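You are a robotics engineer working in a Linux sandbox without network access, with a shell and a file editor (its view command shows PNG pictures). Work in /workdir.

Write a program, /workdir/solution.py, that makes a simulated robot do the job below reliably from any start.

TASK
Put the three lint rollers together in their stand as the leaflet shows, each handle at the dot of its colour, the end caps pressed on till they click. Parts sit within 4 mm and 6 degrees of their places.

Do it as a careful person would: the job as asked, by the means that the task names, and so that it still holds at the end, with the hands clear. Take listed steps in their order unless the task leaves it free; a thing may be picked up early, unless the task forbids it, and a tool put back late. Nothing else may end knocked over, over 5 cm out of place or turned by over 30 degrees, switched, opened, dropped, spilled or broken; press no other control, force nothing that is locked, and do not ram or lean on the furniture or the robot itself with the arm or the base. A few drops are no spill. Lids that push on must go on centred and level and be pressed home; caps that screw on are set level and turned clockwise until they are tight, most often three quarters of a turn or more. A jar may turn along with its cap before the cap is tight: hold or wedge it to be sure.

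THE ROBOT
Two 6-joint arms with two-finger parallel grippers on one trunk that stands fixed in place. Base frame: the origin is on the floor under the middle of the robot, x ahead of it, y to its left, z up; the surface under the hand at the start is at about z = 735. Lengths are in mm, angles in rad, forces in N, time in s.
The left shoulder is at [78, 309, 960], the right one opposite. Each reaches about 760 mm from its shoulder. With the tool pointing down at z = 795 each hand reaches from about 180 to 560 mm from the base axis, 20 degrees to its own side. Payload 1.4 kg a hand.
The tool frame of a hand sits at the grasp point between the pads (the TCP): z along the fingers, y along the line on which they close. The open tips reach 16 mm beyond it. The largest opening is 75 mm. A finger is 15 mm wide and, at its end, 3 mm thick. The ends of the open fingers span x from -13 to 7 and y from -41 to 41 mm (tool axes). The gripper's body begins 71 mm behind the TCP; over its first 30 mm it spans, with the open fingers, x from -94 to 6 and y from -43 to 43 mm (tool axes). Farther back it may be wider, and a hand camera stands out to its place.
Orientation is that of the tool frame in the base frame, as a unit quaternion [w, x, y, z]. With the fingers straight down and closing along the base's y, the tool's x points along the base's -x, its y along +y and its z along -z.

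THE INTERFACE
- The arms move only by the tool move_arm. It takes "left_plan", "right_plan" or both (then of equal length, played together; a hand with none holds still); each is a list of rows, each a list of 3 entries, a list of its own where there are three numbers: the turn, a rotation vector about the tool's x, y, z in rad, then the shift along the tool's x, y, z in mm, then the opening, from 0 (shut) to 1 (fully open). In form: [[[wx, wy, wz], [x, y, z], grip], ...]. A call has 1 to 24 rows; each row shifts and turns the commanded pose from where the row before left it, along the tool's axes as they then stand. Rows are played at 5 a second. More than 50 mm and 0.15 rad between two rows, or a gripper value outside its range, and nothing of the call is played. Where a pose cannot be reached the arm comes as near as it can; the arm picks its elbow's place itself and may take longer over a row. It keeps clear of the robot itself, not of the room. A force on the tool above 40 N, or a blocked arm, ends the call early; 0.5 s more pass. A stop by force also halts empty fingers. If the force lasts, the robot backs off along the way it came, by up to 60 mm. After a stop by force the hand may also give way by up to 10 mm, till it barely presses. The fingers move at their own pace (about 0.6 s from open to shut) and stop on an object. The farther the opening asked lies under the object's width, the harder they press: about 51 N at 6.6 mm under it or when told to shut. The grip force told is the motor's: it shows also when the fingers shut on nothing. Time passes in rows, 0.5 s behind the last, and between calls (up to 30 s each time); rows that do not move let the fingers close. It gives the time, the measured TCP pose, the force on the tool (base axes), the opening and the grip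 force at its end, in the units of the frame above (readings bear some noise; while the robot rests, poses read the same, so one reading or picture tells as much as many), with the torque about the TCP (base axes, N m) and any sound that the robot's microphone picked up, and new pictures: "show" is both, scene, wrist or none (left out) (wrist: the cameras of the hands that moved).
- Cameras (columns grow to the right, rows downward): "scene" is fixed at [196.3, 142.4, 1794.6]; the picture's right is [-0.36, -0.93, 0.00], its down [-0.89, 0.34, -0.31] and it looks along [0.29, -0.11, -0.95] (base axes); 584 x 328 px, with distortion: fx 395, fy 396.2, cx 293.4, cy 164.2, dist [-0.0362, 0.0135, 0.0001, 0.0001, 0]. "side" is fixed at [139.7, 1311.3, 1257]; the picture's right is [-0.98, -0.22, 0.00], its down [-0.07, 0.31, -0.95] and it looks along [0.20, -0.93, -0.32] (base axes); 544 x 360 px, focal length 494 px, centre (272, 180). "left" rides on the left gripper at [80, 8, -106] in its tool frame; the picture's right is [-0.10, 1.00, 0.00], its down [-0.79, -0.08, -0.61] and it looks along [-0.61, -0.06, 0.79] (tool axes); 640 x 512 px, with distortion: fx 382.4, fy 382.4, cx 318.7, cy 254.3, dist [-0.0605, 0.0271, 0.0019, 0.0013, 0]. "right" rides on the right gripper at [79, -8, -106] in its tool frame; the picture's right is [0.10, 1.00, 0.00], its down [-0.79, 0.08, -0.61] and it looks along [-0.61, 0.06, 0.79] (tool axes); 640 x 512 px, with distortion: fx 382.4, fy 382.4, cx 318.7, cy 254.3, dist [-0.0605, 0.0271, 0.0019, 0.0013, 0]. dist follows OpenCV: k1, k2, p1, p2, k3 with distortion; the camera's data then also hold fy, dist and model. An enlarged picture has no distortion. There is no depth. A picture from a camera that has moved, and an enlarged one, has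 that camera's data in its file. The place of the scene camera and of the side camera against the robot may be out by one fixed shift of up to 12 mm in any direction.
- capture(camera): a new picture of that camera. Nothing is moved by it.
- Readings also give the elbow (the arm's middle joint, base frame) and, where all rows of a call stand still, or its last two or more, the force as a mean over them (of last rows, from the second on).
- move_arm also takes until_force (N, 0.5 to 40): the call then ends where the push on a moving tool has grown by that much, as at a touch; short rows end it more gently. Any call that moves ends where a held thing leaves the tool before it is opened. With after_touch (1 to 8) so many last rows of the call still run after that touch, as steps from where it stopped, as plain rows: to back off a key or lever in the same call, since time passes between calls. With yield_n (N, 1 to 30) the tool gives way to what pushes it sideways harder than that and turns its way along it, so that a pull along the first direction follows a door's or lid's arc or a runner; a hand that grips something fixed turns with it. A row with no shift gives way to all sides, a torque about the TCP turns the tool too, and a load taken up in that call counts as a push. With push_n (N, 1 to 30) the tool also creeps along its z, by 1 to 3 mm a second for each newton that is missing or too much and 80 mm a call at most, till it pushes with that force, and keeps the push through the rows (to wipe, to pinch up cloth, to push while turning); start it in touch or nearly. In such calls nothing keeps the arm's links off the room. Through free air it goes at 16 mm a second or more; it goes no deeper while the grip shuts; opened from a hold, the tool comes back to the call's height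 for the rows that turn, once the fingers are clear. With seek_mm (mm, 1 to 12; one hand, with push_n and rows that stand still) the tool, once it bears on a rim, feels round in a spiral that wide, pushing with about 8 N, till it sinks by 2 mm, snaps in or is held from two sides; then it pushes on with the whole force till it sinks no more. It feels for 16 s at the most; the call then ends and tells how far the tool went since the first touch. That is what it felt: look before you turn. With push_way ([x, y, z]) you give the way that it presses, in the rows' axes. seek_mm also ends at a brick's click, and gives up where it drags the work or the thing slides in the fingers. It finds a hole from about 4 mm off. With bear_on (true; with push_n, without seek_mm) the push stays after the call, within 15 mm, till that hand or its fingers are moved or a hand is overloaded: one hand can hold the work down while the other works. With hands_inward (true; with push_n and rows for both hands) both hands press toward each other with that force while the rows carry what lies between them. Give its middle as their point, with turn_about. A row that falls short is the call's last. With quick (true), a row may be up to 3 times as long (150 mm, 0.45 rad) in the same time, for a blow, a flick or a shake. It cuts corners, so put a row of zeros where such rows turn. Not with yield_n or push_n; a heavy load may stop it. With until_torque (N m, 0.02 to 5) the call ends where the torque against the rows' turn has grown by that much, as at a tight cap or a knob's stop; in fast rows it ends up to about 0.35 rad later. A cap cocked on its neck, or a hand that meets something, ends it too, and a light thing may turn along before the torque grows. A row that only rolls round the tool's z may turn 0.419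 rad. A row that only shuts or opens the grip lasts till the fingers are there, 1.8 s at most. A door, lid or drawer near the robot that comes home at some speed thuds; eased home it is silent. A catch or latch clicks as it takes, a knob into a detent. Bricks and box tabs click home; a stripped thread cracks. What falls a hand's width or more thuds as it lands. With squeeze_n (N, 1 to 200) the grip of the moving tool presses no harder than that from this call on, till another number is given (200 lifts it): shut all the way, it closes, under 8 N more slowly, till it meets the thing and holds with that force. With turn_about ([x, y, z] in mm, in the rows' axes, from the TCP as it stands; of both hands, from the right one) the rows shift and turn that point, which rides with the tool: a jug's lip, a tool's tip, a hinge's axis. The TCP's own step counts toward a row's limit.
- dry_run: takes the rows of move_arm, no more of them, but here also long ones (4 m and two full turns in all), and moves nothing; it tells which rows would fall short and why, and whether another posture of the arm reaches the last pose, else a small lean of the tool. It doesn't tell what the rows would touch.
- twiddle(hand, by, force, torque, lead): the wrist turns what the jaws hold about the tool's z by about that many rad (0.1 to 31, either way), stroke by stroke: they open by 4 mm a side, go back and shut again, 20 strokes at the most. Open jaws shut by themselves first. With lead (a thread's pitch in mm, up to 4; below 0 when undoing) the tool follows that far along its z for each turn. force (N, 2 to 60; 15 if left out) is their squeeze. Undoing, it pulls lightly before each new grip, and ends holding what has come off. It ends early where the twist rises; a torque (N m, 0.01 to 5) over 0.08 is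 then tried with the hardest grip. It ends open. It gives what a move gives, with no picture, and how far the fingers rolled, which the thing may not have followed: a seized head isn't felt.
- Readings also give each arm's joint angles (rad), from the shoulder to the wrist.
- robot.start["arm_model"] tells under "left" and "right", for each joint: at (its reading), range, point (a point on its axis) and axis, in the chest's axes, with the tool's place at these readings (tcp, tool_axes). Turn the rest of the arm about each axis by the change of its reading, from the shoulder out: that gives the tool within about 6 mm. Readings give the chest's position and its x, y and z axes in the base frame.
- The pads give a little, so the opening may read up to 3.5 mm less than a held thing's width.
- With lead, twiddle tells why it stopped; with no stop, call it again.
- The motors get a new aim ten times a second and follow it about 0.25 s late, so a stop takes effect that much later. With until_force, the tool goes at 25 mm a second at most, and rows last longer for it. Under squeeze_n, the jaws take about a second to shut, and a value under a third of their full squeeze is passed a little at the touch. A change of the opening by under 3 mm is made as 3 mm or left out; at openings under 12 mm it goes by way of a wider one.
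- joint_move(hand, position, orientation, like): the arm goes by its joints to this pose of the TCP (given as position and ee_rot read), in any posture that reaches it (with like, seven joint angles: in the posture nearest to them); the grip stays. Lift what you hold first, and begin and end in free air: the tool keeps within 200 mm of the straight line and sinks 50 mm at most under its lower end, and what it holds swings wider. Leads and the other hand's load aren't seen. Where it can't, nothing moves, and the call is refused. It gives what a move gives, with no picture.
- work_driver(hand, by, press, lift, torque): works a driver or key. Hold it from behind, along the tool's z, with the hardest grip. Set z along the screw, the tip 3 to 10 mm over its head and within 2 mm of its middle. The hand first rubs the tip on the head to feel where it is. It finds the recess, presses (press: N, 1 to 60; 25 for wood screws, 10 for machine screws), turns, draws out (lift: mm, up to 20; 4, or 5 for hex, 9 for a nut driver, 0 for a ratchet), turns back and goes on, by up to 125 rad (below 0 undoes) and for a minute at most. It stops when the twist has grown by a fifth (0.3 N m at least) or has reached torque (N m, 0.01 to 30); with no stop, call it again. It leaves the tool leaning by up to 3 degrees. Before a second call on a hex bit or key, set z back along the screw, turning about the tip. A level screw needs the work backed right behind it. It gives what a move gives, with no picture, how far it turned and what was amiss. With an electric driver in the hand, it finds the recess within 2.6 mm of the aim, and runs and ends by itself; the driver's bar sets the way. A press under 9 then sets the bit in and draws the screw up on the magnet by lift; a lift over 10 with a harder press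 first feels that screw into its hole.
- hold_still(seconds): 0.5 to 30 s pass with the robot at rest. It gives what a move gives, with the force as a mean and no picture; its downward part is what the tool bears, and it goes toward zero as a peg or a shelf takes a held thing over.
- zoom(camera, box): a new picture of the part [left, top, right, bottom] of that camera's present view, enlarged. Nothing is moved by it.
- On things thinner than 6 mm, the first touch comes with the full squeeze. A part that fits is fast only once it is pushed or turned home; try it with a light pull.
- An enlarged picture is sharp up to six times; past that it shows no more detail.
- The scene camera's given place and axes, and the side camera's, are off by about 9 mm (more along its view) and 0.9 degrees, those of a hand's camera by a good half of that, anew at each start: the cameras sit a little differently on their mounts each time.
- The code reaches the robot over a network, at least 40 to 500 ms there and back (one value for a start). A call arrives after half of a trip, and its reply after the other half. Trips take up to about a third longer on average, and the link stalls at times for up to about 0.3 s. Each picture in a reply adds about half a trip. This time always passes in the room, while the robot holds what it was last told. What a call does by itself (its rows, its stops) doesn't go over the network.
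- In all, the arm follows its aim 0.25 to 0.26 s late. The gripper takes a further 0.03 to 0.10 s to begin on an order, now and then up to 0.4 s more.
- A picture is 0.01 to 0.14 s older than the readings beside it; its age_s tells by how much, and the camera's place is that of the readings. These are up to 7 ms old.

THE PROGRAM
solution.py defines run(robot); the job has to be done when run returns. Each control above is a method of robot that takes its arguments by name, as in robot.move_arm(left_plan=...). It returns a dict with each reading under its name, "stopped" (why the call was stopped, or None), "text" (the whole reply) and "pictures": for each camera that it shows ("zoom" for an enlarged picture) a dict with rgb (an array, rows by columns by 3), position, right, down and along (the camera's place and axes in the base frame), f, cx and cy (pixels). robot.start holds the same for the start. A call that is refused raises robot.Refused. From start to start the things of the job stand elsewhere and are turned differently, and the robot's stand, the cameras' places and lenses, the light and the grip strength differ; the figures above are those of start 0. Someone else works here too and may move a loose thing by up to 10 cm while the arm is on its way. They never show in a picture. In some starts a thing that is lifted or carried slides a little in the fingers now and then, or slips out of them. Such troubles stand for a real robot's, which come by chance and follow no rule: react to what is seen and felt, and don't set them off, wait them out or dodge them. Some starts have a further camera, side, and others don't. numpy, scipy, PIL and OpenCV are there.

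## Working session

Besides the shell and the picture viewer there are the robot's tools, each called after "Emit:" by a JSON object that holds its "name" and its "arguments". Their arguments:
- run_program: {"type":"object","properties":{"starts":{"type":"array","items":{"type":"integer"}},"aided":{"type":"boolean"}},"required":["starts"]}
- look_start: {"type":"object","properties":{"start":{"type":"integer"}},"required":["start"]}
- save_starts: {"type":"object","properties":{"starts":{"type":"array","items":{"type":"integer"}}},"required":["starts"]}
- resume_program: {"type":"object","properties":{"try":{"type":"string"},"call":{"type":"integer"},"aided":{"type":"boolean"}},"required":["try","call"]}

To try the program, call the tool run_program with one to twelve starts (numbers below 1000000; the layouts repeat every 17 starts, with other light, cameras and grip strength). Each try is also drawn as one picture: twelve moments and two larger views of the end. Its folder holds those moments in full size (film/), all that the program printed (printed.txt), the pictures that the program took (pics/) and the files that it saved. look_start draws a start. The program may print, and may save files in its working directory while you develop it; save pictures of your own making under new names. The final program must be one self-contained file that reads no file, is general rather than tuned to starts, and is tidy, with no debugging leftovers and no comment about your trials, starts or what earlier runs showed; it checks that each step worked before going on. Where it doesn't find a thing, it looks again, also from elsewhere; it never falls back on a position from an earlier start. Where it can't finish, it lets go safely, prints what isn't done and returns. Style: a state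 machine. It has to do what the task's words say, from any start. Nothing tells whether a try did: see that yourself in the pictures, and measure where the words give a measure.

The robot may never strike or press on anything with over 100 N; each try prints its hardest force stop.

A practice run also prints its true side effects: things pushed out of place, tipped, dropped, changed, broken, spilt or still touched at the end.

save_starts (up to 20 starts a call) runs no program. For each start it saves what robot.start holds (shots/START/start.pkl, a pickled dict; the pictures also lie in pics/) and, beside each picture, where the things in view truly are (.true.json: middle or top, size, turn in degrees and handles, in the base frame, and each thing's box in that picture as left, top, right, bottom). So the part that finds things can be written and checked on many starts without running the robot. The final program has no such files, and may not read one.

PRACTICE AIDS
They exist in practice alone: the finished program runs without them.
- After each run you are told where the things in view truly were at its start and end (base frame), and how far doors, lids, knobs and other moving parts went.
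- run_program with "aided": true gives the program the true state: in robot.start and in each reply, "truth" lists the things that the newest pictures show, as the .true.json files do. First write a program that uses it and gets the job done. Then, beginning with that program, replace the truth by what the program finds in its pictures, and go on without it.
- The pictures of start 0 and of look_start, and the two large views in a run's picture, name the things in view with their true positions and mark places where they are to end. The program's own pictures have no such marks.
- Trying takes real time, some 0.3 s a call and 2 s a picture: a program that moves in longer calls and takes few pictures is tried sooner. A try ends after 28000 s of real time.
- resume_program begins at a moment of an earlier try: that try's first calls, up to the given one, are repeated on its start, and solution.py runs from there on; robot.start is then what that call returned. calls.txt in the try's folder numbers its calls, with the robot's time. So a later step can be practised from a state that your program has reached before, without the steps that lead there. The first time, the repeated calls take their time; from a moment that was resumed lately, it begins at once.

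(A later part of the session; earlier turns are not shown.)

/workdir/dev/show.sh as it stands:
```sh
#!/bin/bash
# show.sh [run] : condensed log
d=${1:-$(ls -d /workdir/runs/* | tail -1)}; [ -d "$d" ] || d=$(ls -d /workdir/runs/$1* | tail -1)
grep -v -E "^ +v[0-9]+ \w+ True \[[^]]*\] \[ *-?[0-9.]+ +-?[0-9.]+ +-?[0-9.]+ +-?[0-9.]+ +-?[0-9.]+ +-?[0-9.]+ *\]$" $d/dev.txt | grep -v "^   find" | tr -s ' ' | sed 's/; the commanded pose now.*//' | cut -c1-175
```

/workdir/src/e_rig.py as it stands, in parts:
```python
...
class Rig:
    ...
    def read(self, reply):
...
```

```bash
cd /workdir; for f in runs/030_start*/dev.txt; do tail -n 1 $f; done; cat > dev/stat.py <<'EOF'
import sys,glob,re
for d in sorted(sum([glob.glob(f'/workdir/runs/{p}*') for p in sys.argv[1:]],[])):
    L=open(d+'/dev.txt').read().split('\n');out=[];cur=None
    for i,l in enumerate(L):
        m=re.match(r'#(\d+) t\S+ ([A-Z_]+) (\w+)',l)
        if m:
            if m[2]=='INSERT': cur=[m[3][0]+m[3][-1]+'#'+m[1]];out.append(cur);n=0
            elif m[2] not in('PRESS',): cur=None if m[2]!='INSERT' else cur
            if m[2]=='RAISE_HANDLE': pass
        if cur is not None:
            if l.startswith('   settle'):
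                if 'False' in l: cur.append('x')
                else:
                    w=[x for x in L[i+1:i+6] if 'watch' in x and ' h' in x]
                    if len(w)>1: cur.append(w[1].split(' h')[-1])
            if l.startswith('   push') and 'snap' in l: cur.append('F'+l.split()[1])
        if l.startswith('!!!!'): out.append(['!'+l[13:45]])
    print(d.split('/')[-1],' | '.join(' '.join(c) for c in out))
EOF
python3 dev/stat.py 030; dev/show.sh 030_start11 | grep -v "^ v0 " | awk '/TROUBLE/{c++} c<4' | cut -c1-160 | tail -n 60
```

```text
END real 647.57
END real 761.70
END real 688.14
END real 666.44
030_start11 !the handle has slipped out of th | h0#105 35.0 | !the handle has slipped out of th | h2#240 35.7 | !the left arm was stopped on its  | !the left arm was stopped on its  | !the left arm was stopped on its  | !the left arm was stopped on its  | s2#357 158.8 | !the left arm was stopped on its  | s0#408 158.4 | r1#439 149.4 | r2#464 148.2 | c1#492 161.7 F19 | c0#539 x 159.6 F19
030_start14 h1#61 35.0 | !the handle has slipped out of th | h0#150 37.4 | !the handle has slipped out of th | !the handle has slipped out of th | h2#261 43.6 34.4 | s1#295 160.3 | s2#332 158.0 | s0#359 170.6 158.0 | r0#397 150.2 | r1#424 148.9 | r2#454 148.6 | c0#489 162.4 F15 | c2#550 161.9 F19 | c1#578 162.5 F23
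030_start3 !no light hold on the rod | h1#125 35.3 | h0#172 36.4 | h2#227 35.8 | s0#252 160.1 | s2#279 159.2 | s1#305 158.5 | r0#332 148.1 | r1#358 148.6 | r2#393 146.1 | c0#433 161.9 F19 | c1#465 161.8 F26 | c2#498 163.2 F26
030_start7 h1#54 36.4 | h2#94 36.0 | h0#153 43.6 | s2#181 159.5 | s0#207 157.9 | s1#238 158.1 | r2#274 144.7 | r1#308 147.3 | r0#347 145.8 | c2#380 161.6 F19 | c0#409 168.1 162.0 F23 | c1#452 161.8 F23
#111 t170.7 watch l [386. 231. 941.] p27 o 7.00 g 57.20 F [-0.3 0. -1.3] | in hand [-3.3 -0. 14.4] a27 tilt 0.1 off [ 5. -1.3] h52.8
#112 t172.9 watch l [387. 231. 924.] p24 o 7.00 g 57.30 F [-1.9 -0.6 -0.6] | in hand [-3.3 -0. 14.4] a27 tilt 2.6 off [-0.7 0.9] h35.0
#112 t172.9 SEAT handle0 l [387. 231. 924.] p24 o 7.00 g 57.30 F [-1.9 -0.6 -0.6] | in hand [-3.3 -0. 14.4] a27 tilt 2.6 off [-0.7 0.9] h35.0
#113 t175.0 watch l [382. 232. 898.] p27 o 7.00 g 56.60 F [ 1.5 -0.2 4.7] | in hand [-3.3 -0. 14.4] a27 tilt 0.1 off [1.2 0.3] h9.3
#115 t178.7 CHECK handle0 l [355. 234. 950.] p28 o 23.80 g 0.10 F [ 0.4 0.5 -1.2] 
 sits -0.72
#118 t181.2 CHOOSE handle0 l [312. 183. 987.] p20 o 23.80 g 0.10 F [-2.5 1.6 -0.6] 
 plan handle2 [360. 460. 744.] 23.78 left pitch 22 yaw -5 cpu 0.05
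#118 t181.2 FETCH handle2 l [312. 183. 987.] p20 o 23.80 g 0.10 F [-2.5 1.6 -0.6] 
 settle True 3 [-1.2 -2.6 2.7] -> [-0. -0.6 -0.2]
 pinch 8.00 7.80 0.50
 pinch 7.85 7.80 0.20
 pinch 7.70 7.80 0.40
 pinch 7.55 7.80 0.30
 pinch 7.40 7.80 0.90
#141 t222.2 RAISE_HANDLE handle2 l [412. 455. 754.] p22 o 7.80 g 0.90 F [ 0. -0.5 0.9] | in hand [-0.9 0. 10.8] a111 tilt 89.9
!!!! TROUBLE the handle has slipped out of the fingers
#143 t228.5 RECOVER handle2 l [348. 461. 870.] p10 o 0.00 g 41.40 F [-1.3 -1.1 -0.4] | in hand [-0.9 0. 10.8] a111 tilt 121.0
#144 t230.3 SURVEY handle2 l [359. 461. 921.] p9 o 0.00 g 41.40 F [-1.3 -0.5 -1. ] 
#164 t234.0 CHOOSE handle2 l [ 189. 550. 1000.] p12 o 0.00 g 41.60 F [0.8 1.3 0.6] 
 plan handle1 [352. 338. 744.] 42.03 left pitch 15 yaw -1 cpu 0.08
#164 t234.0 FETCH handle1 l [ 189. 550. 1000.] p12 o 0.00 g 41.60 F [0.8 1.3 0.6] 
 settle True 2 [-1.2 0.7 2.5] -> [0.3 0.6 0.5]
 pinch 7.40 7.50 3.70
 pinch 7.55 7.50 3.10
 pinch 7.70 7.50 2.90
 pinch 7.85 7.80 2.90
 pinch 8.00 7.80 1.40
#186 t282.6 RAISE_HANDLE handle1 l [406. 337. 755.] p15 o 7.80 g 1.40 F [-0.3 -0.8 0.5] | in hand [-0.8 0. 11. ] a105 tilt 90.0
#189 t288.7 PUT_BACK handle1 l [342. 338. 870.] p10 o 6.40 g 57.00 F [-2.1 -0.5 0.1] | in hand [ 0.1 0. 11.2] a96 tilt 106.1
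 #192 move_arm None | heard: thud
#196 t303.9 SURVEY handle1 l [394. 337. 813.] p15 o 23.80 g 0.00 F [ 0.2 0.4 -0.5] 
#216 t307.6 CHOOSE handle1 l [188. 549. 997.] p13 o 23.80 g 0.10 F [ 0.1 0.6 -1.2] 
 plan handle2 [342. 473. 744.] 30.33 left pitch 15 yaw 15 cpu 0.06
#216 t307.6 FETCH handle2 l [188. 549. 997.] p13 o 23.80 g 0.10 F [ 0.1 0.6 -1.2] 
 settle True 1 [-2.5 -0.6 2. ] -> [ 2. 1.3 -0.2]
 v227 handle2 True [116 0.90 u0.70 s18] [118 0.91 u0.63 s1] [ 1.4 -0.2 -1. -0.2 0.2 0. ]
 settle True 1 [ 3.5 -0.3 -0.5] -> [ 1.4 -0.5 -0.4]
 pinch 8.00 7.80 1.10
#231 t342.7 RAISE_HANDLE handle2 l [393. 487. 754.] p14 o 7.80 g 1.10 F [-0.5 -1.1 0.1] | in hand [-0.1 0. 10.6] a104 tilt 89.8
#234 t348.8 BRING handle2 l [332. 469. 870.] p10 o 6.70 g 56.50 F [-0.3 0.3 -0.2] | in hand [-3.2 0.2 18. ] a30 tilt 39.5
#240 t358.2 INSERT handle2 l [377. 161. 966.] p29 o 6.70 g 57.50 F [-0.8 0.2 -0.7] | in hand [-3.4 0.1 18.2] a30 tilt 0.8 off [-5.5 -0.3] h74.7
 settle True 1 [-0.2 1.7 10.5] -> [ 5.8 -3.2 14.5]
#245 t364.5 watch l [386. 160. 948.] p30 o 6.70 g 57.20 F [ 2.1 0.1 -0.9] | in hand [-3.3 0.1 18.2] a30 tilt 0.3 off [ 5.9 -3.2] h56.5
#246 t366.9 watch l [387. 160. 927.] p27 o 6.70 g 56.90 F [ 0.7 -0.4 0.5] | in hand [-3.3 0.1 18.2] a30 tilt 2.8 off [-0.6 0.4] h35.7
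#246 t366.9 SEAT handle2 l [387. 160. 927.] p27 o 6.70 g 56.90 F [ 0.7 -0.4 0.5] | in hand [-3.3 0.1 18.2] a30 tilt 2.8 off [-0.6 0.4] h35.7
#247 t369.0 watch l [381. 163. 901.] p30 o 6.70 g 57.10 F [-0.2 -1.1 4.1] | in hand [-3.3 0.1 18.2] a30 tilt 0.2 off [0.7 0.2] h9.8
#249 t372.9 CHECK handle2 l [351. 169. 951.] p30 o 23.80 g 0.10 F [-0.1 -0.1 -0.8] 
 sits -0.69
#252 t375.4 CHOOSE handle2 l [313. 183. 989.] p21 o 23.80 g 0.10 F [ 0.8 -0.8 0.5] 
 plan handle1 [286. 338. 744.] 53.73 left pitch -10 yaw 6 cpu 0.07
#252 t375.4 FETCH handle1 l [313. 183. 989.] p21 o 23.80 g 0.10 F [ 0.8 -0.8 0.5] 
 #254 move_arm None | left hand out of reach, approached as far as the arm can: row 4 (row 4: the arm would meet the robot's body; short by 4.0 mm and 0.017 rad
!!!! TROUBLE the left arm was stopped on its way: out of reach
#254 t378.6 RECOVER handle1 l [251. 300. 914.] p20 o 29.60 g 0.20 F [ 1.2 -0.7 1.4] 
#255 t380.4 SURVEY handle1 l [232. 300. 959.] p21 o 29.60 g 0.00 F [ 0.7 1.5 -1. ] 
#275 t384.1 CHOOSE handle1 l [189. 553. 995.] p12 o 29.60 g 0.10 F [ 0.6 -0.1 0.2] 
 plan handle1 [287. 338. 744.] 53.74 left pitch -10 yaw 6 cpu 0.07
#275 t384.1 FETCH handle1 l [189. 553. 995.] p12 o 29.60 g 0.10 F [ 0.6 -0.1 0.2] 
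 #277 move_arm None | left hand out of reach, approached as far as the arm can: row 7 (row 7: the arm would meet the robot's body; short by 16.0 mm and 0.052 ra
```

```bash
cd /workdir && for r in 030_start14 030_start11 030_start3 030_start7 029_start2; do echo == $r; dev/show.sh $r | grep -A1 -E "pinch|RAISE_H" | grep -v "^--" | sed -E 's/ pinch ([0-9.]+) ([0-9.]+) ([0-9.]+)/\1:\2:\3/' | sed -E 's/#([0-9]+) t[0-9.]+ ([A-Z_]+) \w+ l (\[[^]]*\]) (p[0-9]+) o ([0-9.]+) g ([0-9.]+) F \[[^]]*\] \| in hand/ #\1 \2 \3 \4 o\5/' | tr '\n' ' ' | sed -E 's/(BRING[^#]*tilt [0-9.]+|fingers|PUT_BACK[^#]*tilt [0-9.]+|on the rod) /\1\n/g' | cut -c1-420; done
```

```text
== 030_start14
7.70:8.20:0.00 7.55:8.40:0.00  #46 move_arm stopped in row 4 (left hand): the held thing left the tool; the commanded pose is now the measured one | stopped in row 4 (left hand): the held thing left the to 7.40:7.70:4.50  #48 move_arm stopped in row 3 (left hand): the held thing left the tool; the commanded pose is now the measured one | stopped in row 3 (left hand): the held thing left the to 7.55:7.70:2.40 7.70:7.7
7.85:7.90:0.80  #89 RAISE_HANDLE [431. 346. 753.] p14 o7.90 [-1.5 0. 9.4] a104 tilt 90.1 !!!! TROUBLE the handle has slipped out of the fingers
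7.85:7.90:0.00 7.70:7.90:0.00 7.55:7.90:0.10 7.40:8.20:0.10 7.25:8.20:0.00 7.10:7.40:6.40 7.25:7.70:3.00 7.40:7.70:2.00 7.55:7.70:1.40  #139 RAISE_HANDLE [396. 418. 755.] p11 o7.70 [-1. 0. 10.3] a79 tilt 89.8  #142 BRING [328. 416. 869.] p10 o7.00 [-3.9 -0.2 16.4] a26 tilt 35.9
7.55:7.90:0.20 7.40:7.70:1.10  #179 RAISE_HANDLE [403. 349. 752.] p8 o7.70 [-2.4 0. 9. ] a98 tilt 90.3 !!!! TROUBLE the handle has slipped out of the fingers
7.40:7.70:2.30 7.55:7.70:0.60 7.40:7.70:0.90  #216 RAISE_HANDLE [400. 352. 755.] p1 o7.70 [-0.2 -0. 11.3] a89 tilt 90.2 !!!! TROUBLE the handle has slipped out of the fingers
7.40:7.70:3.20 7.55:7.70:1.90 7.70:7.70:0.80  #252 RAISE_HANDLE [396. 354. 753.] p0 o7.70 [-1.6 0. 9.1] a90 tilt 90.0  #255 BRING [333. 357. 868.] p10 o7.00 [-3.5 0. 14.6] a27 tilt 36.6
== 030_start11
7.70:8.10:0.80  #43 RAISE_HANDLE [407. 341. 754.] p21 o8.10 [-2.2 -0. 11.3] a111 tilt 90.1 !!!! TROUBLE the handle has slipped out of the fingers
7.70:8.10:0.20 7.55:8.10:0.00 7.40:8.10:0.10 7.25:7.50:6.40 7.40:7.50:4.10  #90 move_arm stopped in row 3 (left hand): the held thing left the tool; the commanded pose is now the measured one | stopped in row 3 (left hand): the held thing left the to 7.55:7.80:2.70 7.70:7.80:1.80 7.85:7.80:1.70 8.00:7.80:1.30  #96 RAISE_HANDLE [386. 392. 754.] p7 o7.80 [-1.7 0. 10. ] a97 tilt 90.0  #99 BRING [322. 398. 871.] p9 o7.00
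8.00:7.80:0.50 7.85:7.80:0.20 7.70:7.80:0.40 7.55:7.80:0.30 7.40:7.80:0.90  #141 RAISE_HANDLE [412. 455. 754.] p22 o7.80 [-0.9 0. 10.8] a111 tilt 89.9 !!!! TROUBLE the handle has slipped out of the fingers
7.40:7.50:3.70 7.55:7.50:3.10 7.70:7.50:2.90 7.85:7.80:2.90 8.00:7.80:1.40  #186 RAISE_HANDLE [406. 337. 755.] p15 o7.80 [-0.8 0. 11. ] a105 tilt 90.0  #189 PUT_BACK [342. 338. 870.] p10 o6.40 [ 0.1 0. 11.2] a96 tilt 106.1
8.00:7.80:1.10  #231 RAISE_HANDLE [393. 487. 754.] p14 o7.80 [-0.1 0. 10.6] a104 tilt 89.8  #234 BRING [332. 469. 870.] p10 o6.70 [-3.2 0.2 18. ] a30 tilt 39.5
== 030_start3
7.70:7.40:3.90 7.85:7.80:2.80 8.00:7.80:2.60 8.15:7.80:2.50 8.30:9.20:0.20 8.15:8.50:0.00 8.00:7.80:2.60 8.15:7.80:3.00 8.30:9.20:0.10 8.15:8.50:0.10 8.00:8.90:0.10 7.85:7.80:0.10 !!!! TROUBLE no light hold on the rod
7.70:8.10:0.50 7.55:8.10:0.60 7.40:7.80:0.60 7.25:7.00:42.20 7.40:7.00:42.20 7.55:8.10:0.00 7.40:7.00:42.10 7.55:8.10:0.40 7.40:7.00:41.80 7.55:7.80:2.00 7.70:7.80:1.60  #116 RAISE_HANDLE [519. 461. 754.] p14 o7.80 [-2.5 -0. 10.5] a104 tilt 90.2  #119 BRING [427. 462. 868.] p10 o6.70 [-3.9 0.1 16.6] a29 tilt 38.6
7.70:7.80:1.20  #163 RAISE_HANDLE [521. 528. 753.] p15 o7.80 [-0.3 -0. 9.4] a105 tilt 90.0  #166 BRING [397. 530. 869.] p10 o6.70 [-5.7 -0.2 22.6] a30 tilt 39.5
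7.70:7.80:1.70 7.85:7.80:1.80 8.00:7.80:1.70 8.15:7.80:1.90 8.30:7.80:1.90 8.45:7.80:0.70  #218 RAISE_HANDLE [521. 397. 755.] p15 o7.80 [-0.6 -0. 11.1] a105 tilt 90.2  #221 BRING [456. 394. 870.] p10 o6.70 [-2.4 0.2 17.4] a28 tilt 38.3
== 030_start7
7.70:8.00:1.40  #45 RAISE_HANDLE [552. 352. 754.] p15 o8.00 [-0.4 -0. 10.8] a105 tilt 90.3  #48 BRING [477. 350. 877.] p0 o6.80 [-1.4 0.1 18.5] a33 tilt 32.8
7.70:8.00:1.70 7.85:8.00:1.00  #85 RAISE_HANDLE [522. 409. 751.] p8 o8.00 [-1.5 0. 7.6] a98 tilt 90.4  #88 BRING [432. 408. 867.] p10 o7.20 [-3. -0. 12.8] a27 tilt 37.2
7.85:8.00:0.10 7.70:8.00:0.20 7.55:8.00:0.10 7.40:8.40:0.10 7.25:7.60:4.90 7.40:7.60:4.00 7.55:8.00:2.30 7.70:8.00:2.00 7.85:8.00:1.60  #144 RAISE_HANDLE [566. 467. 752.] p21 o8.00 [-1. 0. 9.7] a112 tilt 90.2  #147 BRING [417. 482. 867.] p10 o6.40 [-4.9 -0.1 19.5] a31 tilt 41.5
== 029_start2
7.70:7.70:2.90 7.85:7.80:2.00 8.00:7.80:1.30  #44 RAISE_HANDLE [576. 274. 754.] p14 o7.80 [-1.7 0. 10.7] a105 tilt 90.2  #47 INSERT [473. 281. 852.] p10 o7.00 [-3.3 0.1 16.2] a38 tilt 48.0 8.00:8.10:0.10 7.85:8.10:0.40 7.70:8.10:0.00 7.55:8.10:0.00 7.40:8.20:0.10 7.25:7.50:5.60 7.40:7.50:4.60 7.55:7.80:3.10 7.70:7.80:1.80 7.85:7.80:1.30  #152 RAISE_HANDLE [559. 410. 753.] p8 o7.80 [-1.9 0. 9.8] a98 tilt 90.3  #155 IN
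```

```bash
cd /workdir && ls runs; for f in dev/x[1-4].py; do echo "## $f"; head -c 1500 $f; done; grep -h -o '"squeeze_n": [0-9.]*\|squeeze_n=[0-9.]*' runs/00*/calls.txt runs/01*/calls.txt | sort | uniq -c; head -c 600 runs/005*/calls.txt
```

```text
002_start0
003_start0
004_start2
004_start25
004_start9
005_start2
006_start0
007_start0
008_start0
009_start0
010_start0
011_start0
012_start0
013_start0
014_start0
015_start0
016_start0
017_start0
018_start0
019_start0
020_start0
021_start0
022_start0
023_start0
024_start0
025_start0
026_start0
027_start0
028_start0
029_start14
029_start2
030_start11
030_start14
030_start3
030_start7
## dev/x1.py
import pickle
np.set_printoptions(precision=2,suppress=True,linewidth=200)
def run(robot):
    r=Rig(robot);out=open('dev.txt','w')
    for a in r.arms:
        q=a.inverse(pose(tool_axes(a.side*65*DEG,0),a.mount[:3,3]+[250*np.cos(65*DEG),a.side*250*np.sin(65*DEG),45]))
        r.jump(a,q);print(a.name,'jump',np.degrees(a.q-q),file=out)
        r.follow(a,[q+.03,q]);print(a.name,'back',np.degrees(a.q-q),file=out)
        r.follow(a,[q-.03,q]);print(a.name,'forth',np.degrees(a.q-q),file=out)
    v=r.overview(box(np.arange(160,790,20),np.arange(-330,650,20),(735,815)))
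    pics={a.name:robot.capture(camera=a.name)['pictures'][a.name] for a in r.arms}
    pics['scene']=robot.capture(camera='scene')['pictures']['scene']
    cv2.imwrite('over.png',v.rgb[...,::-1])
    pickle.dump(dict(f=v.f[0],cx=v.centre[0],cy=v.centre[1],T=r.scene.pose,pics=pics),open('over.pkl','wb'))
    out.close()
## dev/x2.py
LYING=pose(np.array([[0,0,1],[1,0,0],[0,1,0.]]),(-85,0,9))
KINDS={'roller stand':'stand','roller spool':'spool','sticky refill':'refill','roller end cap':'cap'}
def on_table(part,mm,deg):
    A=adjoint(inv(pose(part.pose[:3,:3],part.pose[:3,3]-apply(part.pose,part.shape.centre))))
    return A@spread((mm,mm,.2),(.2,.2,deg))@A.T
def boot(robot):
    r=Rig(Spy(robot));seen={}
    for a in r.arms:
        r.jump(a,a.inverse(pose(tool_axes(a.side*65*DEG,0),a.mount[:3,3]+[250*np.cos(65*DEG),a.side*250*np.sin(65*DEG),45])))
    r.robot.capture(camera='scene')
    for t in r.robot.truth:
        k=KINDS.get(t['name'],'handle' if 'roller handle' in t['name'] else None)
        if k is None: continue
        T=pose(rot(t['yaw']*DEG*UP),[*t['centre'][:2],735])
        if k=='handle': T=T@pose(rot(90*DEG*UP))@LYING
        p=Part(k,T,r.world);p.name=t['name'];r.filter.add(p,on_table(p,.6,.6));r.parts.append(p)
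    r.parts.sort(key=lambda p:['stand','handle','spool','refill','cap'].index(p.kind))
    return r
def look(r,a,parts=None,fingers=False):
    v=r.capture(a)
    if fingers: r.see_fingers(v,a)
    for p in parts or r.parts:
        r.see(v,a.camera,p,spread((6,2,6),(20,20,3)) if p is a.held else on_table(p,5,5))
def vantage(r,a,P,d,pitch,dyaw=0):
    yaw=heading(P-a.mount[:3,3])+dyaw*DEG;R=tool_axes(yaw,pitch*DEG)
    T=pose(R,P-R@(a.camera.T[:3,3]+d*np.array([-np.sin(.35),0,np.cos(.35)])))
    q=a.solve(T);say('vantage',T[:3,3],a.margin(q));say(r.travel(a,q))
def state(r,a,tag):## dev/x3.py
def main(robot):
    r=boot(robot);a=r.arms[0];st=r.parts[0]
    for d,p,y in((420,20,0),(330,25,-15)):
        vantage(r,a,st.pose[:3,3],d,p,y);look(r,a,[st],fingers=True)
    say('errors',a.errors[6:12]/DEG,'mount',a.camera.T[:3,3])
    hs=[p for p in r.parts if p.kind=='handle']
    for h,z,sq in zip(hs,(150,115,150),(1,1,4)):
        say('=====',h.name,z,sq)
        vantage(r,a,apply(h.pose,(0,0,85)),280,10);look(r,a,hs)
        P=apply(h.pose,(0,0,z));yaw=heading(h.pose[:3,2])
        for pitch in range(10,60,5):
            G=pose(tool_axes(yaw,pitch*DEG),P)@shift(z=-11)
            if a.margin(a.solve(shift(z=80)@G))>.08: break
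        say('pitch',pitch);a.grip=.4
        r.travel(a,a.solve(shift(z=40)@G));look(r,a,[h])
        P=apply(h.pose,(0,0,z));G=pose(tool_axes(heading(h.pose[:3,2]),pitch*DEG),P)@shift(z=-11)
        settle(r,a,shift(z=8)@G,(0,0,12));look(r,a,[h])
        settle(r,a,G,(0,0,12));state(r,a,'at grasp')
        r.set_opening(a,0,6,squeeze_n=sq);state(r,a,'shut')
        r.filter.attach(h,a);a.held=h;look(r,a,[h]);side(r,P+(-50,0,40),4)
        foot=apply(h.pose,(0,0,0));T0=a.pose;sd=np.cross(h.pose[:3,2],UP);off=T0[:3,3]-P
        for ang in (20,45,70,90):
            Rr=rot(sd*ang*DEG);T=pose(rot(sd*max(0,ang-30)*.4*DEG)@T0[:3,:3],foot+Rr@(P-foot)+off+(0,0,20*(ang==90)))
            r.slide(a,T,step=8,rest=1);side(r,P+(-50,0,60),4)
            v=r.capture(a);keep=h.T;best=None
            for t in np.arange(-10,41,10)*DEG:
                C=pose(p=## dev/x4.py
def main(robot):
    r=Rig(Spy(robot));a=r.arms[0];rng=np.random.default_rng(1);D={}
    q0=a.inverse(pose(tool_axes(.3,35*DEG),(470,430,930)));r.jump(a,q0)
    way=np.array([1,1,1,-1,1,1.]);db=np.array([.3,.5,.7,.25,.3,.3])*DEG
    def cmd(qs,rest=1):
        r.play(a,[a.nominal(q) for q in qs]+[a.nominal(qs[-1])]*rest);return a.q.copy()
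    def ramp(q,run,n): return [q-run*way*.5,q-run*way,q-run*way,q-run*way]+[q-run*way*(1-k/n) for k in range(1,n+1)]
    S={'.5x2':lambda q:ramp(q,2*db+.5*DEG,2),'.5x6':lambda q:ramp(q,2*db+.5*DEG,6),'1.5x1':lambda q:ramp(q,2*db+1.5*DEG,1),'1.5x3':lambda q:ramp(q,2*db+1.5*DEG,3),'1.5x10':lambda q:ramp(q,2*db+1.5*DEG,10),
       'dither':lambda q:[q+way*db*k*(-1)**i for i,k in enumerate(np.linspace(2.4,0,20))],
       'dither2':lambda q:[q+way*db*k*(-1)**i for i,k in enumerate(np.linspace(2,0,11)) for _ in(0,1)]}
    for name,f in S.items():
        L=[]
        for i in range(7):
            q=q0+rng.uniform(-.5,.5,6)*DEG;L.append((cmd(f(q))-q)/DEG)
        L=np.array(L);say(name,'mean',L.mean(0),'sd',L.std(0))
    cmd(ramp(q0,2*db+1.5*DEG,3))
    for k in list(range(1,11))+list(range(9,-12,-1)):
        q=q0+way*k*.15*DEG;say(k,(cmd([q],0)-q0)*way/DEG,a.force)
    for k in range(3): r.read(r.robot.hold_still(seconds=2));say('wait',(a.q-q0)*way/DEG)
1 4.2 s move_arm
2 9.5 s move_arm
3 10.9 s move_arm
4 13.7 s move_arm
5 13.7 s capture
6 13.8 s zoom
7 15.6 s move_arm
8 15.6 s capture
9 15.7 s zoom
10 21.1 s move_arm
11 22.2 s move_arm
12 22.3 s capture
13 22.4 s zoom
14 24.1 s move_arm
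15 24.2 s capture
16 24.3 s zoom
17 29.7 s move_arm
18 34.0 s move_arm
19 34.1 s capture
20 34.1 s zoom
21 39.5 s move_arm
22 41.3 s move_arm
23 46.6 s move_arm
24 48.0 s move_arm
25 49.4 s move_arm
26 51.7 s move_arm
27 51.8 s zoom
28 51.8 s zoom
29 53.4 s move_arm
30 55.0 s move_arm
31 55.0 s zoom
32 55.1 s zoom
33 56.7 s move_arm
34 58.2 s move_arm
35 58.
```

```bash
cd /workdir; ls; wc -l src/*.py dev/*.py; ls runs | tail -20
```

```text
dev
pics
runs
shots
solution.py
src
start0
tmp
    95 src/a_head.py
   194 src/b_shapes.py
   179 src/c_vision.py
   223 src/d_model.py
   351 src/e_rig.py
   191 src/f_plan.py
   452 src/g_job.py
    44 dev/base0.py
     6 dev/build.py
   163 dev/calfit.py
    30 dev/dims.py
     8 dev/fake.py
   206 dev/ffit.py
    28 dev/k0.py
   178 dev/kfit.py
    45 dev/kin0.py
     2 dev/lib.py
   148 dev/log.py
    14 dev/lst.py
    16 dev/m1.py
    15 dev/mont.py
     7 dev/off.py
    30 dev/plans.py
    22 dev/replay.py
     7 dev/show.py
    18 dev/stat.py
     6 dev/sub.py
    25 dev/tools.py
    64 dev/vis0.py
    15 dev/x1.py
    38 dev/x2.py
    34 dev/x3.py
    19 dev/x4.py
    17 dev/x5.py
     9 dev/x6.py
    13 dev/x7.py
    10 dev/x8.py
  2922 total
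015_start0
016_start0
017_start0
018_start0
019_start0
020_start0
021_start0
022_start0
023_start0
024_start0
025_start0
026_start0
027_start0
028_start0
029_start14
029_start2
030_start11
030_start14
030_start3
030_start7
```

```bash
cd /workdir; cat src/a_head.py src/b_shapes.py
```

```text
"""Puts three lint rollers together in their stand: handles, spools, refills, end caps.

Every part is found and followed by fitting its known shape to the edges in the pictures.
One Kalman filter holds the places of the parts and the errors of the arms and cameras.
Lengths are in mm; poses are 4 x 4 matrices; a twist is (shift, rotation vector).
"""
import collections
import contextlib
import functools
import itertools
import re

import cv2
import numpy as np
from scipy.linalg import block_diag, eigvalsh
from scipy.spatial import ConvexHull
from scipy.spatial.transform import Rotation

TABLE = 735.0
AREA = ((160, 830), (-340, 660))
OPEN = 75.0
STEPS = ("handle", "spool", "refill", "cap")
UP = np.array([0.0, 0.0, 1.0])
DOWN = np.diag([-1.0, 1.0, -1.0])
DEG = np.pi / 180
RNG = np.random.default_rng(0)


# ---------------------------------------------------------------- geometry

def rot(vector):
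    return cv2.Rodrigues(np.asarray(vector, float))[0]


def rotvec(matrix):
    return Rotation.from_matrix(matrix).as_rotvec()


def pose(R=np.eye(3), p=(0, 0, 0)):
    T = np.eye(4)
    T[:3, :3], T[:3, 3] = R, p
    return T


def shift(x=0.0, y=0.0, z=0.0):
    return pose(p=(x, y, z))


def twist(d):
    return pose(rot(d[3:]), d[:3])


def untwist(T):
    return np.r_[T[:3, 3], rotvec(T[:3, :3])]


def inv(T):
    return pose(T[:3, :3].T, -T[:3, :3].T @ T[:3, 3])


def apply(T, X):
    return np.asarray(X, float) @ T[:3, :3].T + T[:3, 3]


def adjoint(T):
    R = T[:3, :3]
    return np.block([[R, np.cross(T[:3, 3], R.T).T], [np.zeros((3, 3)), R]])


def unit(v):
    return v / (np.linalg.norm(v, axis=-1, keepdims=True) + 1e-12)


def angle_between(a, b):
    return np.arccos(np.clip(unit(a) @ unit(b), -1, 1))


def turn_onto(a, b):
    """The shortest rotation that takes direction a to direction b."""
    return rot(unit(np.cross(a, b)) * angle_between(a, b))


def heading(v):
    return np.arctan2(v[1], v[0])


def tool_axes(yaw, pitch):
    """Jaws closing level; the fingers lean from straight down by pitch toward the heading yaw."""
    return rot(yaw * UP) @ rot([0, -pitch, 0]) @ DOWN


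def spread(mm, degrees):
    """Covariance of a twist from its standard deviations."""
    return np.diag(np.r_[np.broadcast_to(mm, 3), np.broadcast_to(degrees, 3) * DEG] ** 2)


# ---------------------------------------------------------------- shapes

class Solid:
    """A convex piece."""

    def __init__(self, points):
        hull = ConvexHull(points)
        self.points = np.asarray(points, float)[hull.vertices]
        self.planes = hull.equations[np.unique(hull.equations.round(4), axis=0, return_index=True)[1]]
        self.centre = self.points.mean(0)
        self.radius = np.linalg.norm(self.points - self.centre, axis=1).max()

    def gap(self, X):
        """How near the nearest of these points is, up to 50 mm."""
        X = X[((X - self.centre) ** 2).sum(1) < (self.radius + 50) ** 2]
        return (X @ self.planes[:, :3].T + self.planes[:, 3]).max(1).min(initial=50)

    def hides(self, X, eye, margin):
        """Which points the piece, grown by margin, hides from the eye."""
        hidden = np.zeros(len(X), bool)
        near = np.linalg.norm(np.cross(unit(X - eye), self.centre - eye), axis=1) < self.radius + abs(margin)
        if near.any():
            a = X[near] @ self.planes[:, :3].T + self.planes[:, 3] - margin
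            b = self.planes[:, :3] @ eye + self.planes[:, 3] - margin
            t = a / (a - b + 1e-12)
            enter = np.where(a > 0, t, 0).max(1)
            leave = np.where(b > 0, t, 1).min(1)
            hidden[near] = (enter < leave) & ~((a > 0) & (b > 0)).any(1)
        return hidden

    def outline(self, eye, step):
        """Points and directions along the silhouette."""
        rays = (self.points - eye) @ turn_onto(UP, self.centre - eye + 1e-3)
        flat = (1000 * rays[:, :2] / np.maximum(rays[:, 2:], 1)).astype(np.float32)
        corners = self.points[cv2.convexHull(flat, returnPoints=False)[:, 0]]
        return polyline(np.vstack([corners, corners[:1]]), step)


class Shape:
    """Convex pieces, and further edges (rims, marks) that lie on them."""

    def __init__(self, solids, marks=(), step=2.5):
        self.solids = [Solid(points) for points in solids]
        self.marks, self.steps = list(marks), np.broadcast_to(step, len(solids))
        self.points = np.vstack([solid.points for solid in self.solids])
        self.centre = (self.points.min(0) + self.points.max(0)) / 2
        self.radius = np.linalg.norm(self.points - self.centre, axis=1).max()

    def cloud(self):
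        """Points spread over the surface."""
        gap = np.clip(self.steps[0], 5, 10)
        clouds = []
        for solid in self.solids:
            spans = zip(solid.points.min(0), solid.points.max(0))
            grid = box(*(np.linspace(low, high, 2 + int((high - low) / gap)) for low, high in spans))
            depth = grid @ solid.planes[:, :3].T + solid.planes[:, 3]
            near = np.abs(depth.max(1)) < gap / 2
            clouds.append((grid - solid.planes[depth.argmax(1), :3] * depth.max(1)[:, None])[near])
        return np.vstack(clouds)

    def edges(self, eye):
        lines = [solid.outline(eye, step) for solid, step in zip(self.solids, self.steps)] + self.marks
        X, D = (np.vstack(column) for column in zip(*lines))
        seen = ~self.hides(X, eye, -0.15)
        return X[seen], D[seen]

    def hides(self, X, eye, margin):
        return np.any([solid.hides(X, eye, margin) for solid in self.solids], 0)

    def gap(self, X, T):
        """How near the nearest of these points is to the shape at the pose T, up to 50 mm."""
        X = X[((X - apply(T, self.centre)) ** 2).sum(1) < (self.radius + 50) ** 2]
        X = apply(inv(T), X)
        return min(solid.gap(X) for solid in self.solids)


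def polyline(corners, step):
    corners = np.asarray(corners, float)
    legs = np.diff(corners, axis=0)
    run = np.r_[0, np.cumsum(np.linalg.norm(legs, axis=1))]
    count = max(2, int(run[-1] / step))
    at = (np.arange(count) + 0.5) * run[-1] / count
    leg = np.searchsorted(run, at) - 1
    return corners[leg] + unit(legs[leg]) * (at - run[leg])[:, None], unit(legs[leg])


def circle(radius, z, count=40, x=0.0, y=0.0):
    a = np.arange(count) * 2 * np.pi / count
    return np.column_stack([x + radius * np.cos(a), y + radius * np.sin(a), np.full(count, float(z))])


def rim(radius, z, count=24, x=0.0, y=0.0):
    """A level ring, run the same way round as an outline; a hole's has a negative radius and runs the other way."""
    return circle(abs(radius), z, count, x, y), np.cross(circle(np.sign(radius), 0, count), UP)


def lathe(*profile):
    return np.vstack([circle(radius, z) for radius, z in profile])


def box(x, y, z):
    return np.array(list(itertools.product(x, y, z)), float)


def rounded_box(half_x, half_y, low, high, radius):
    ball = np.vstack([circle(radius * np.cos(a), radius * np.sin(a), 16) for a in np.linspace(-1, 1, 9) * np.pi / 2])
    core = box((radius - half_x, half_x - radius), (radius - half_y, half_y - radius), (low + radius, high - radius))
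    return (core[:, None] + ball).reshape(-1, 3)


def rectangle(x, y, z, half_x, half_y, gap, step):
    """The four sides of a level rectangle, less a gap at each corner; a hole's has a negative half_x."""
    corners = np.array([(1, 1, 0), (1, -1, 0), (-1, -1, 0), (-1, 1, 0), (1, 1, 0)]) * (half_x, half_y, 0) + (x, y, z)
    return [polyline([a + gap * unit(b - a), b - gap * unit(b - a)], step) for a, b in zip(corners, corners[1:])]


# Each part's frame lies in the middle of its underside as it stands in the finished roller.
STAND_TOP, SOCKET_XS, SOCKET_Y, DOT_Y = 46.0, (-72.0, 0.0, 72.0), 8.0, -24.7
HANDLE_LENGTH, COLLAR_TOP = 170.0, 82.0
SPOOL_HEIGHT, FLANGE_TOP, REFILL_HEIGHT, CAP_HEIGHT = 79.0, 3.0, 75.0, 13.0


def stand_shape():
    marks = rectangle(0, 0, STAND_TOP, 110, 42.1, 1, 8)
    for x in SOCKET_XS:
        marks += rectangle(x, SOCKET_Y, STAND_TOP, -13.7, 9.7, 3, 3) + [rim(7.8, STAND_TOP, 20, x, DOT_Y)]
    return Shape([box((-110, 110), (-42.1, 42.1), (0, STAND_TOP))], marks, 12)


def handle_shape():
    tip = lathe((2, HANDLE_LENGTH - 4), (4, HANDLE_LENGTH - 0.8), (3.2, HANDLE_LENGTH))
    return Shape([rounded_box(12.8, 9, 0, 80.5, 5), rounded_box(18, 9, 75.5, 81.8, 2.9),
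                  lathe((4, 81), (4, HANDLE_LENGTH - 0.8)), tip], step=(2.5, 2.5, 2.5, 0.7))


def spool_shape():
    return Shape([lathe((18.9, 0), (18.9, 2.6)), lathe((11.5, 1.6), (11.5, SPOOL_HEIGHT - 1.2), (10.3, SPOOL_HEIGHT))],
                 [rim(-4.5, SPOOL_HEIGHT, 16)])


def refill_shape():
    return Shape([lathe((18.7, 0), (19, 0.3), (19, REFILL_HEIGHT - 0.3), (18.7, REFILL_HEIGHT))],
                 [rim(18.7, REFILL_HEIGHT, 32), rim(-12.3, REFILL_HEIGHT)])


def cap_shape():
    return Shape([lathe((17.55, 0), (17.85, 0.3), (17.85, CAP_HEIGHT - 0.3), (17.55, CAP_HEIGHT))], [rim(17.55, CAP_HEIGHT, 32)])


def leaflet_shape():
    return Shape([np.vstack([box((-75, -71), (-210, 210), [0]), box((73, 77), (-210, 210), [263])])], step=12)


SHAPES = {"stand": stand_shape(), "leaflet": leaflet_shape(), "handle": handle_shape(), "spool": spool_shape(),
          "refill": refill_shape(), "cap": cap_shape()}
ROUND = ("spool", "refill", "cap")
TRUNK = Shape([box((20, 160), (-440, 440), (795, 857))], step=10)    # the front of the slab that carries the arms

# How each kind may rest on the table, and the turns (degrees) at which it is searched for.
LYING = np.array([[0.0, 0, 1], [1, 0, 0], [0, 1, 0]])
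RESTS = {"stand": [(np.eye(4), np.arange(0, 360, 6))], "leaflet": [(np.eye(4), (-6, -3, 0, 3, 6))],
         "handle": [(pose(LYING, (-85, 0, 9)), np.arange(0, 360, 7.5))],
         "spool": [(np.eye(4), [0])], "refill": [(np.eye(4), [0])], "cap": [(np.eye(4), [0])]}
SEARCH_DOUBT = {"stand": (3, 3), "leaflet": (8, 2), "handle": (3, 3), "spool": (3, 0), "refill": (3, 0), "cap": (3, 0)}
SWATCHES = {"stand": box(SOCKET_XS, [DOT_Y], [STAND_TOP]), "handle": box([0], [0], (25, 40, 55))}


@functools.lru_cache(None)
def hand_shape(opening, whole=True):
    """Both fingers with their slides, and for the whole hand the rack, wrist and camera, in the tool frame."""
    solids = []
    for s in (-1, 1):
        def section(z, far, thick):
            return box((far, 6), s * (opening / 2 + np.array([0, thick])), [z])
        solids += [np.vstack([section(16, -5, 3), section(-10, -28.5, 7.8)]),
                   np.vstack([section(-10, -28.5, 7.8), section(-33, -50, 19)]),
                   np.vstack([section(-33, -50, 19), section(-46, -94, 27), section(-54, -94, 27)])]
    if whole:
        solids += [box((-94, 6), (-43, 43), (-101, -54)), box((-94, 6), (-50, 50), (-260, -101)),
                   box((6, 104), (-26, 26), (-132, -98))]
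    return Shape(solids)


def finger_edges(opening):
    """The edges of the open fingers that the hand's own camera sees against the background."""
    lines = []
    for s in (-1, 1):
        for corners, step in (([(-30.3, 0.8, -12), (-7.8, -0.1, 13)], 2.4), ([(5.7, 0.3, 16), (5.7, 1.1, 16)], 0.2),
                              ([(6, 3.3, 14), (6, 5.8, 0), (6, 7.1, -8), (6, 9.6, -16), (6, 13.1, -24)], 2.0)):
            X, D = polyline((np.array(corners) + (0, opening / 2, 0)) * (1, s, 1), step)
            lines.append((X, s * D))
    return tuple(np.vstack(column) for column in zip(*lines))
```

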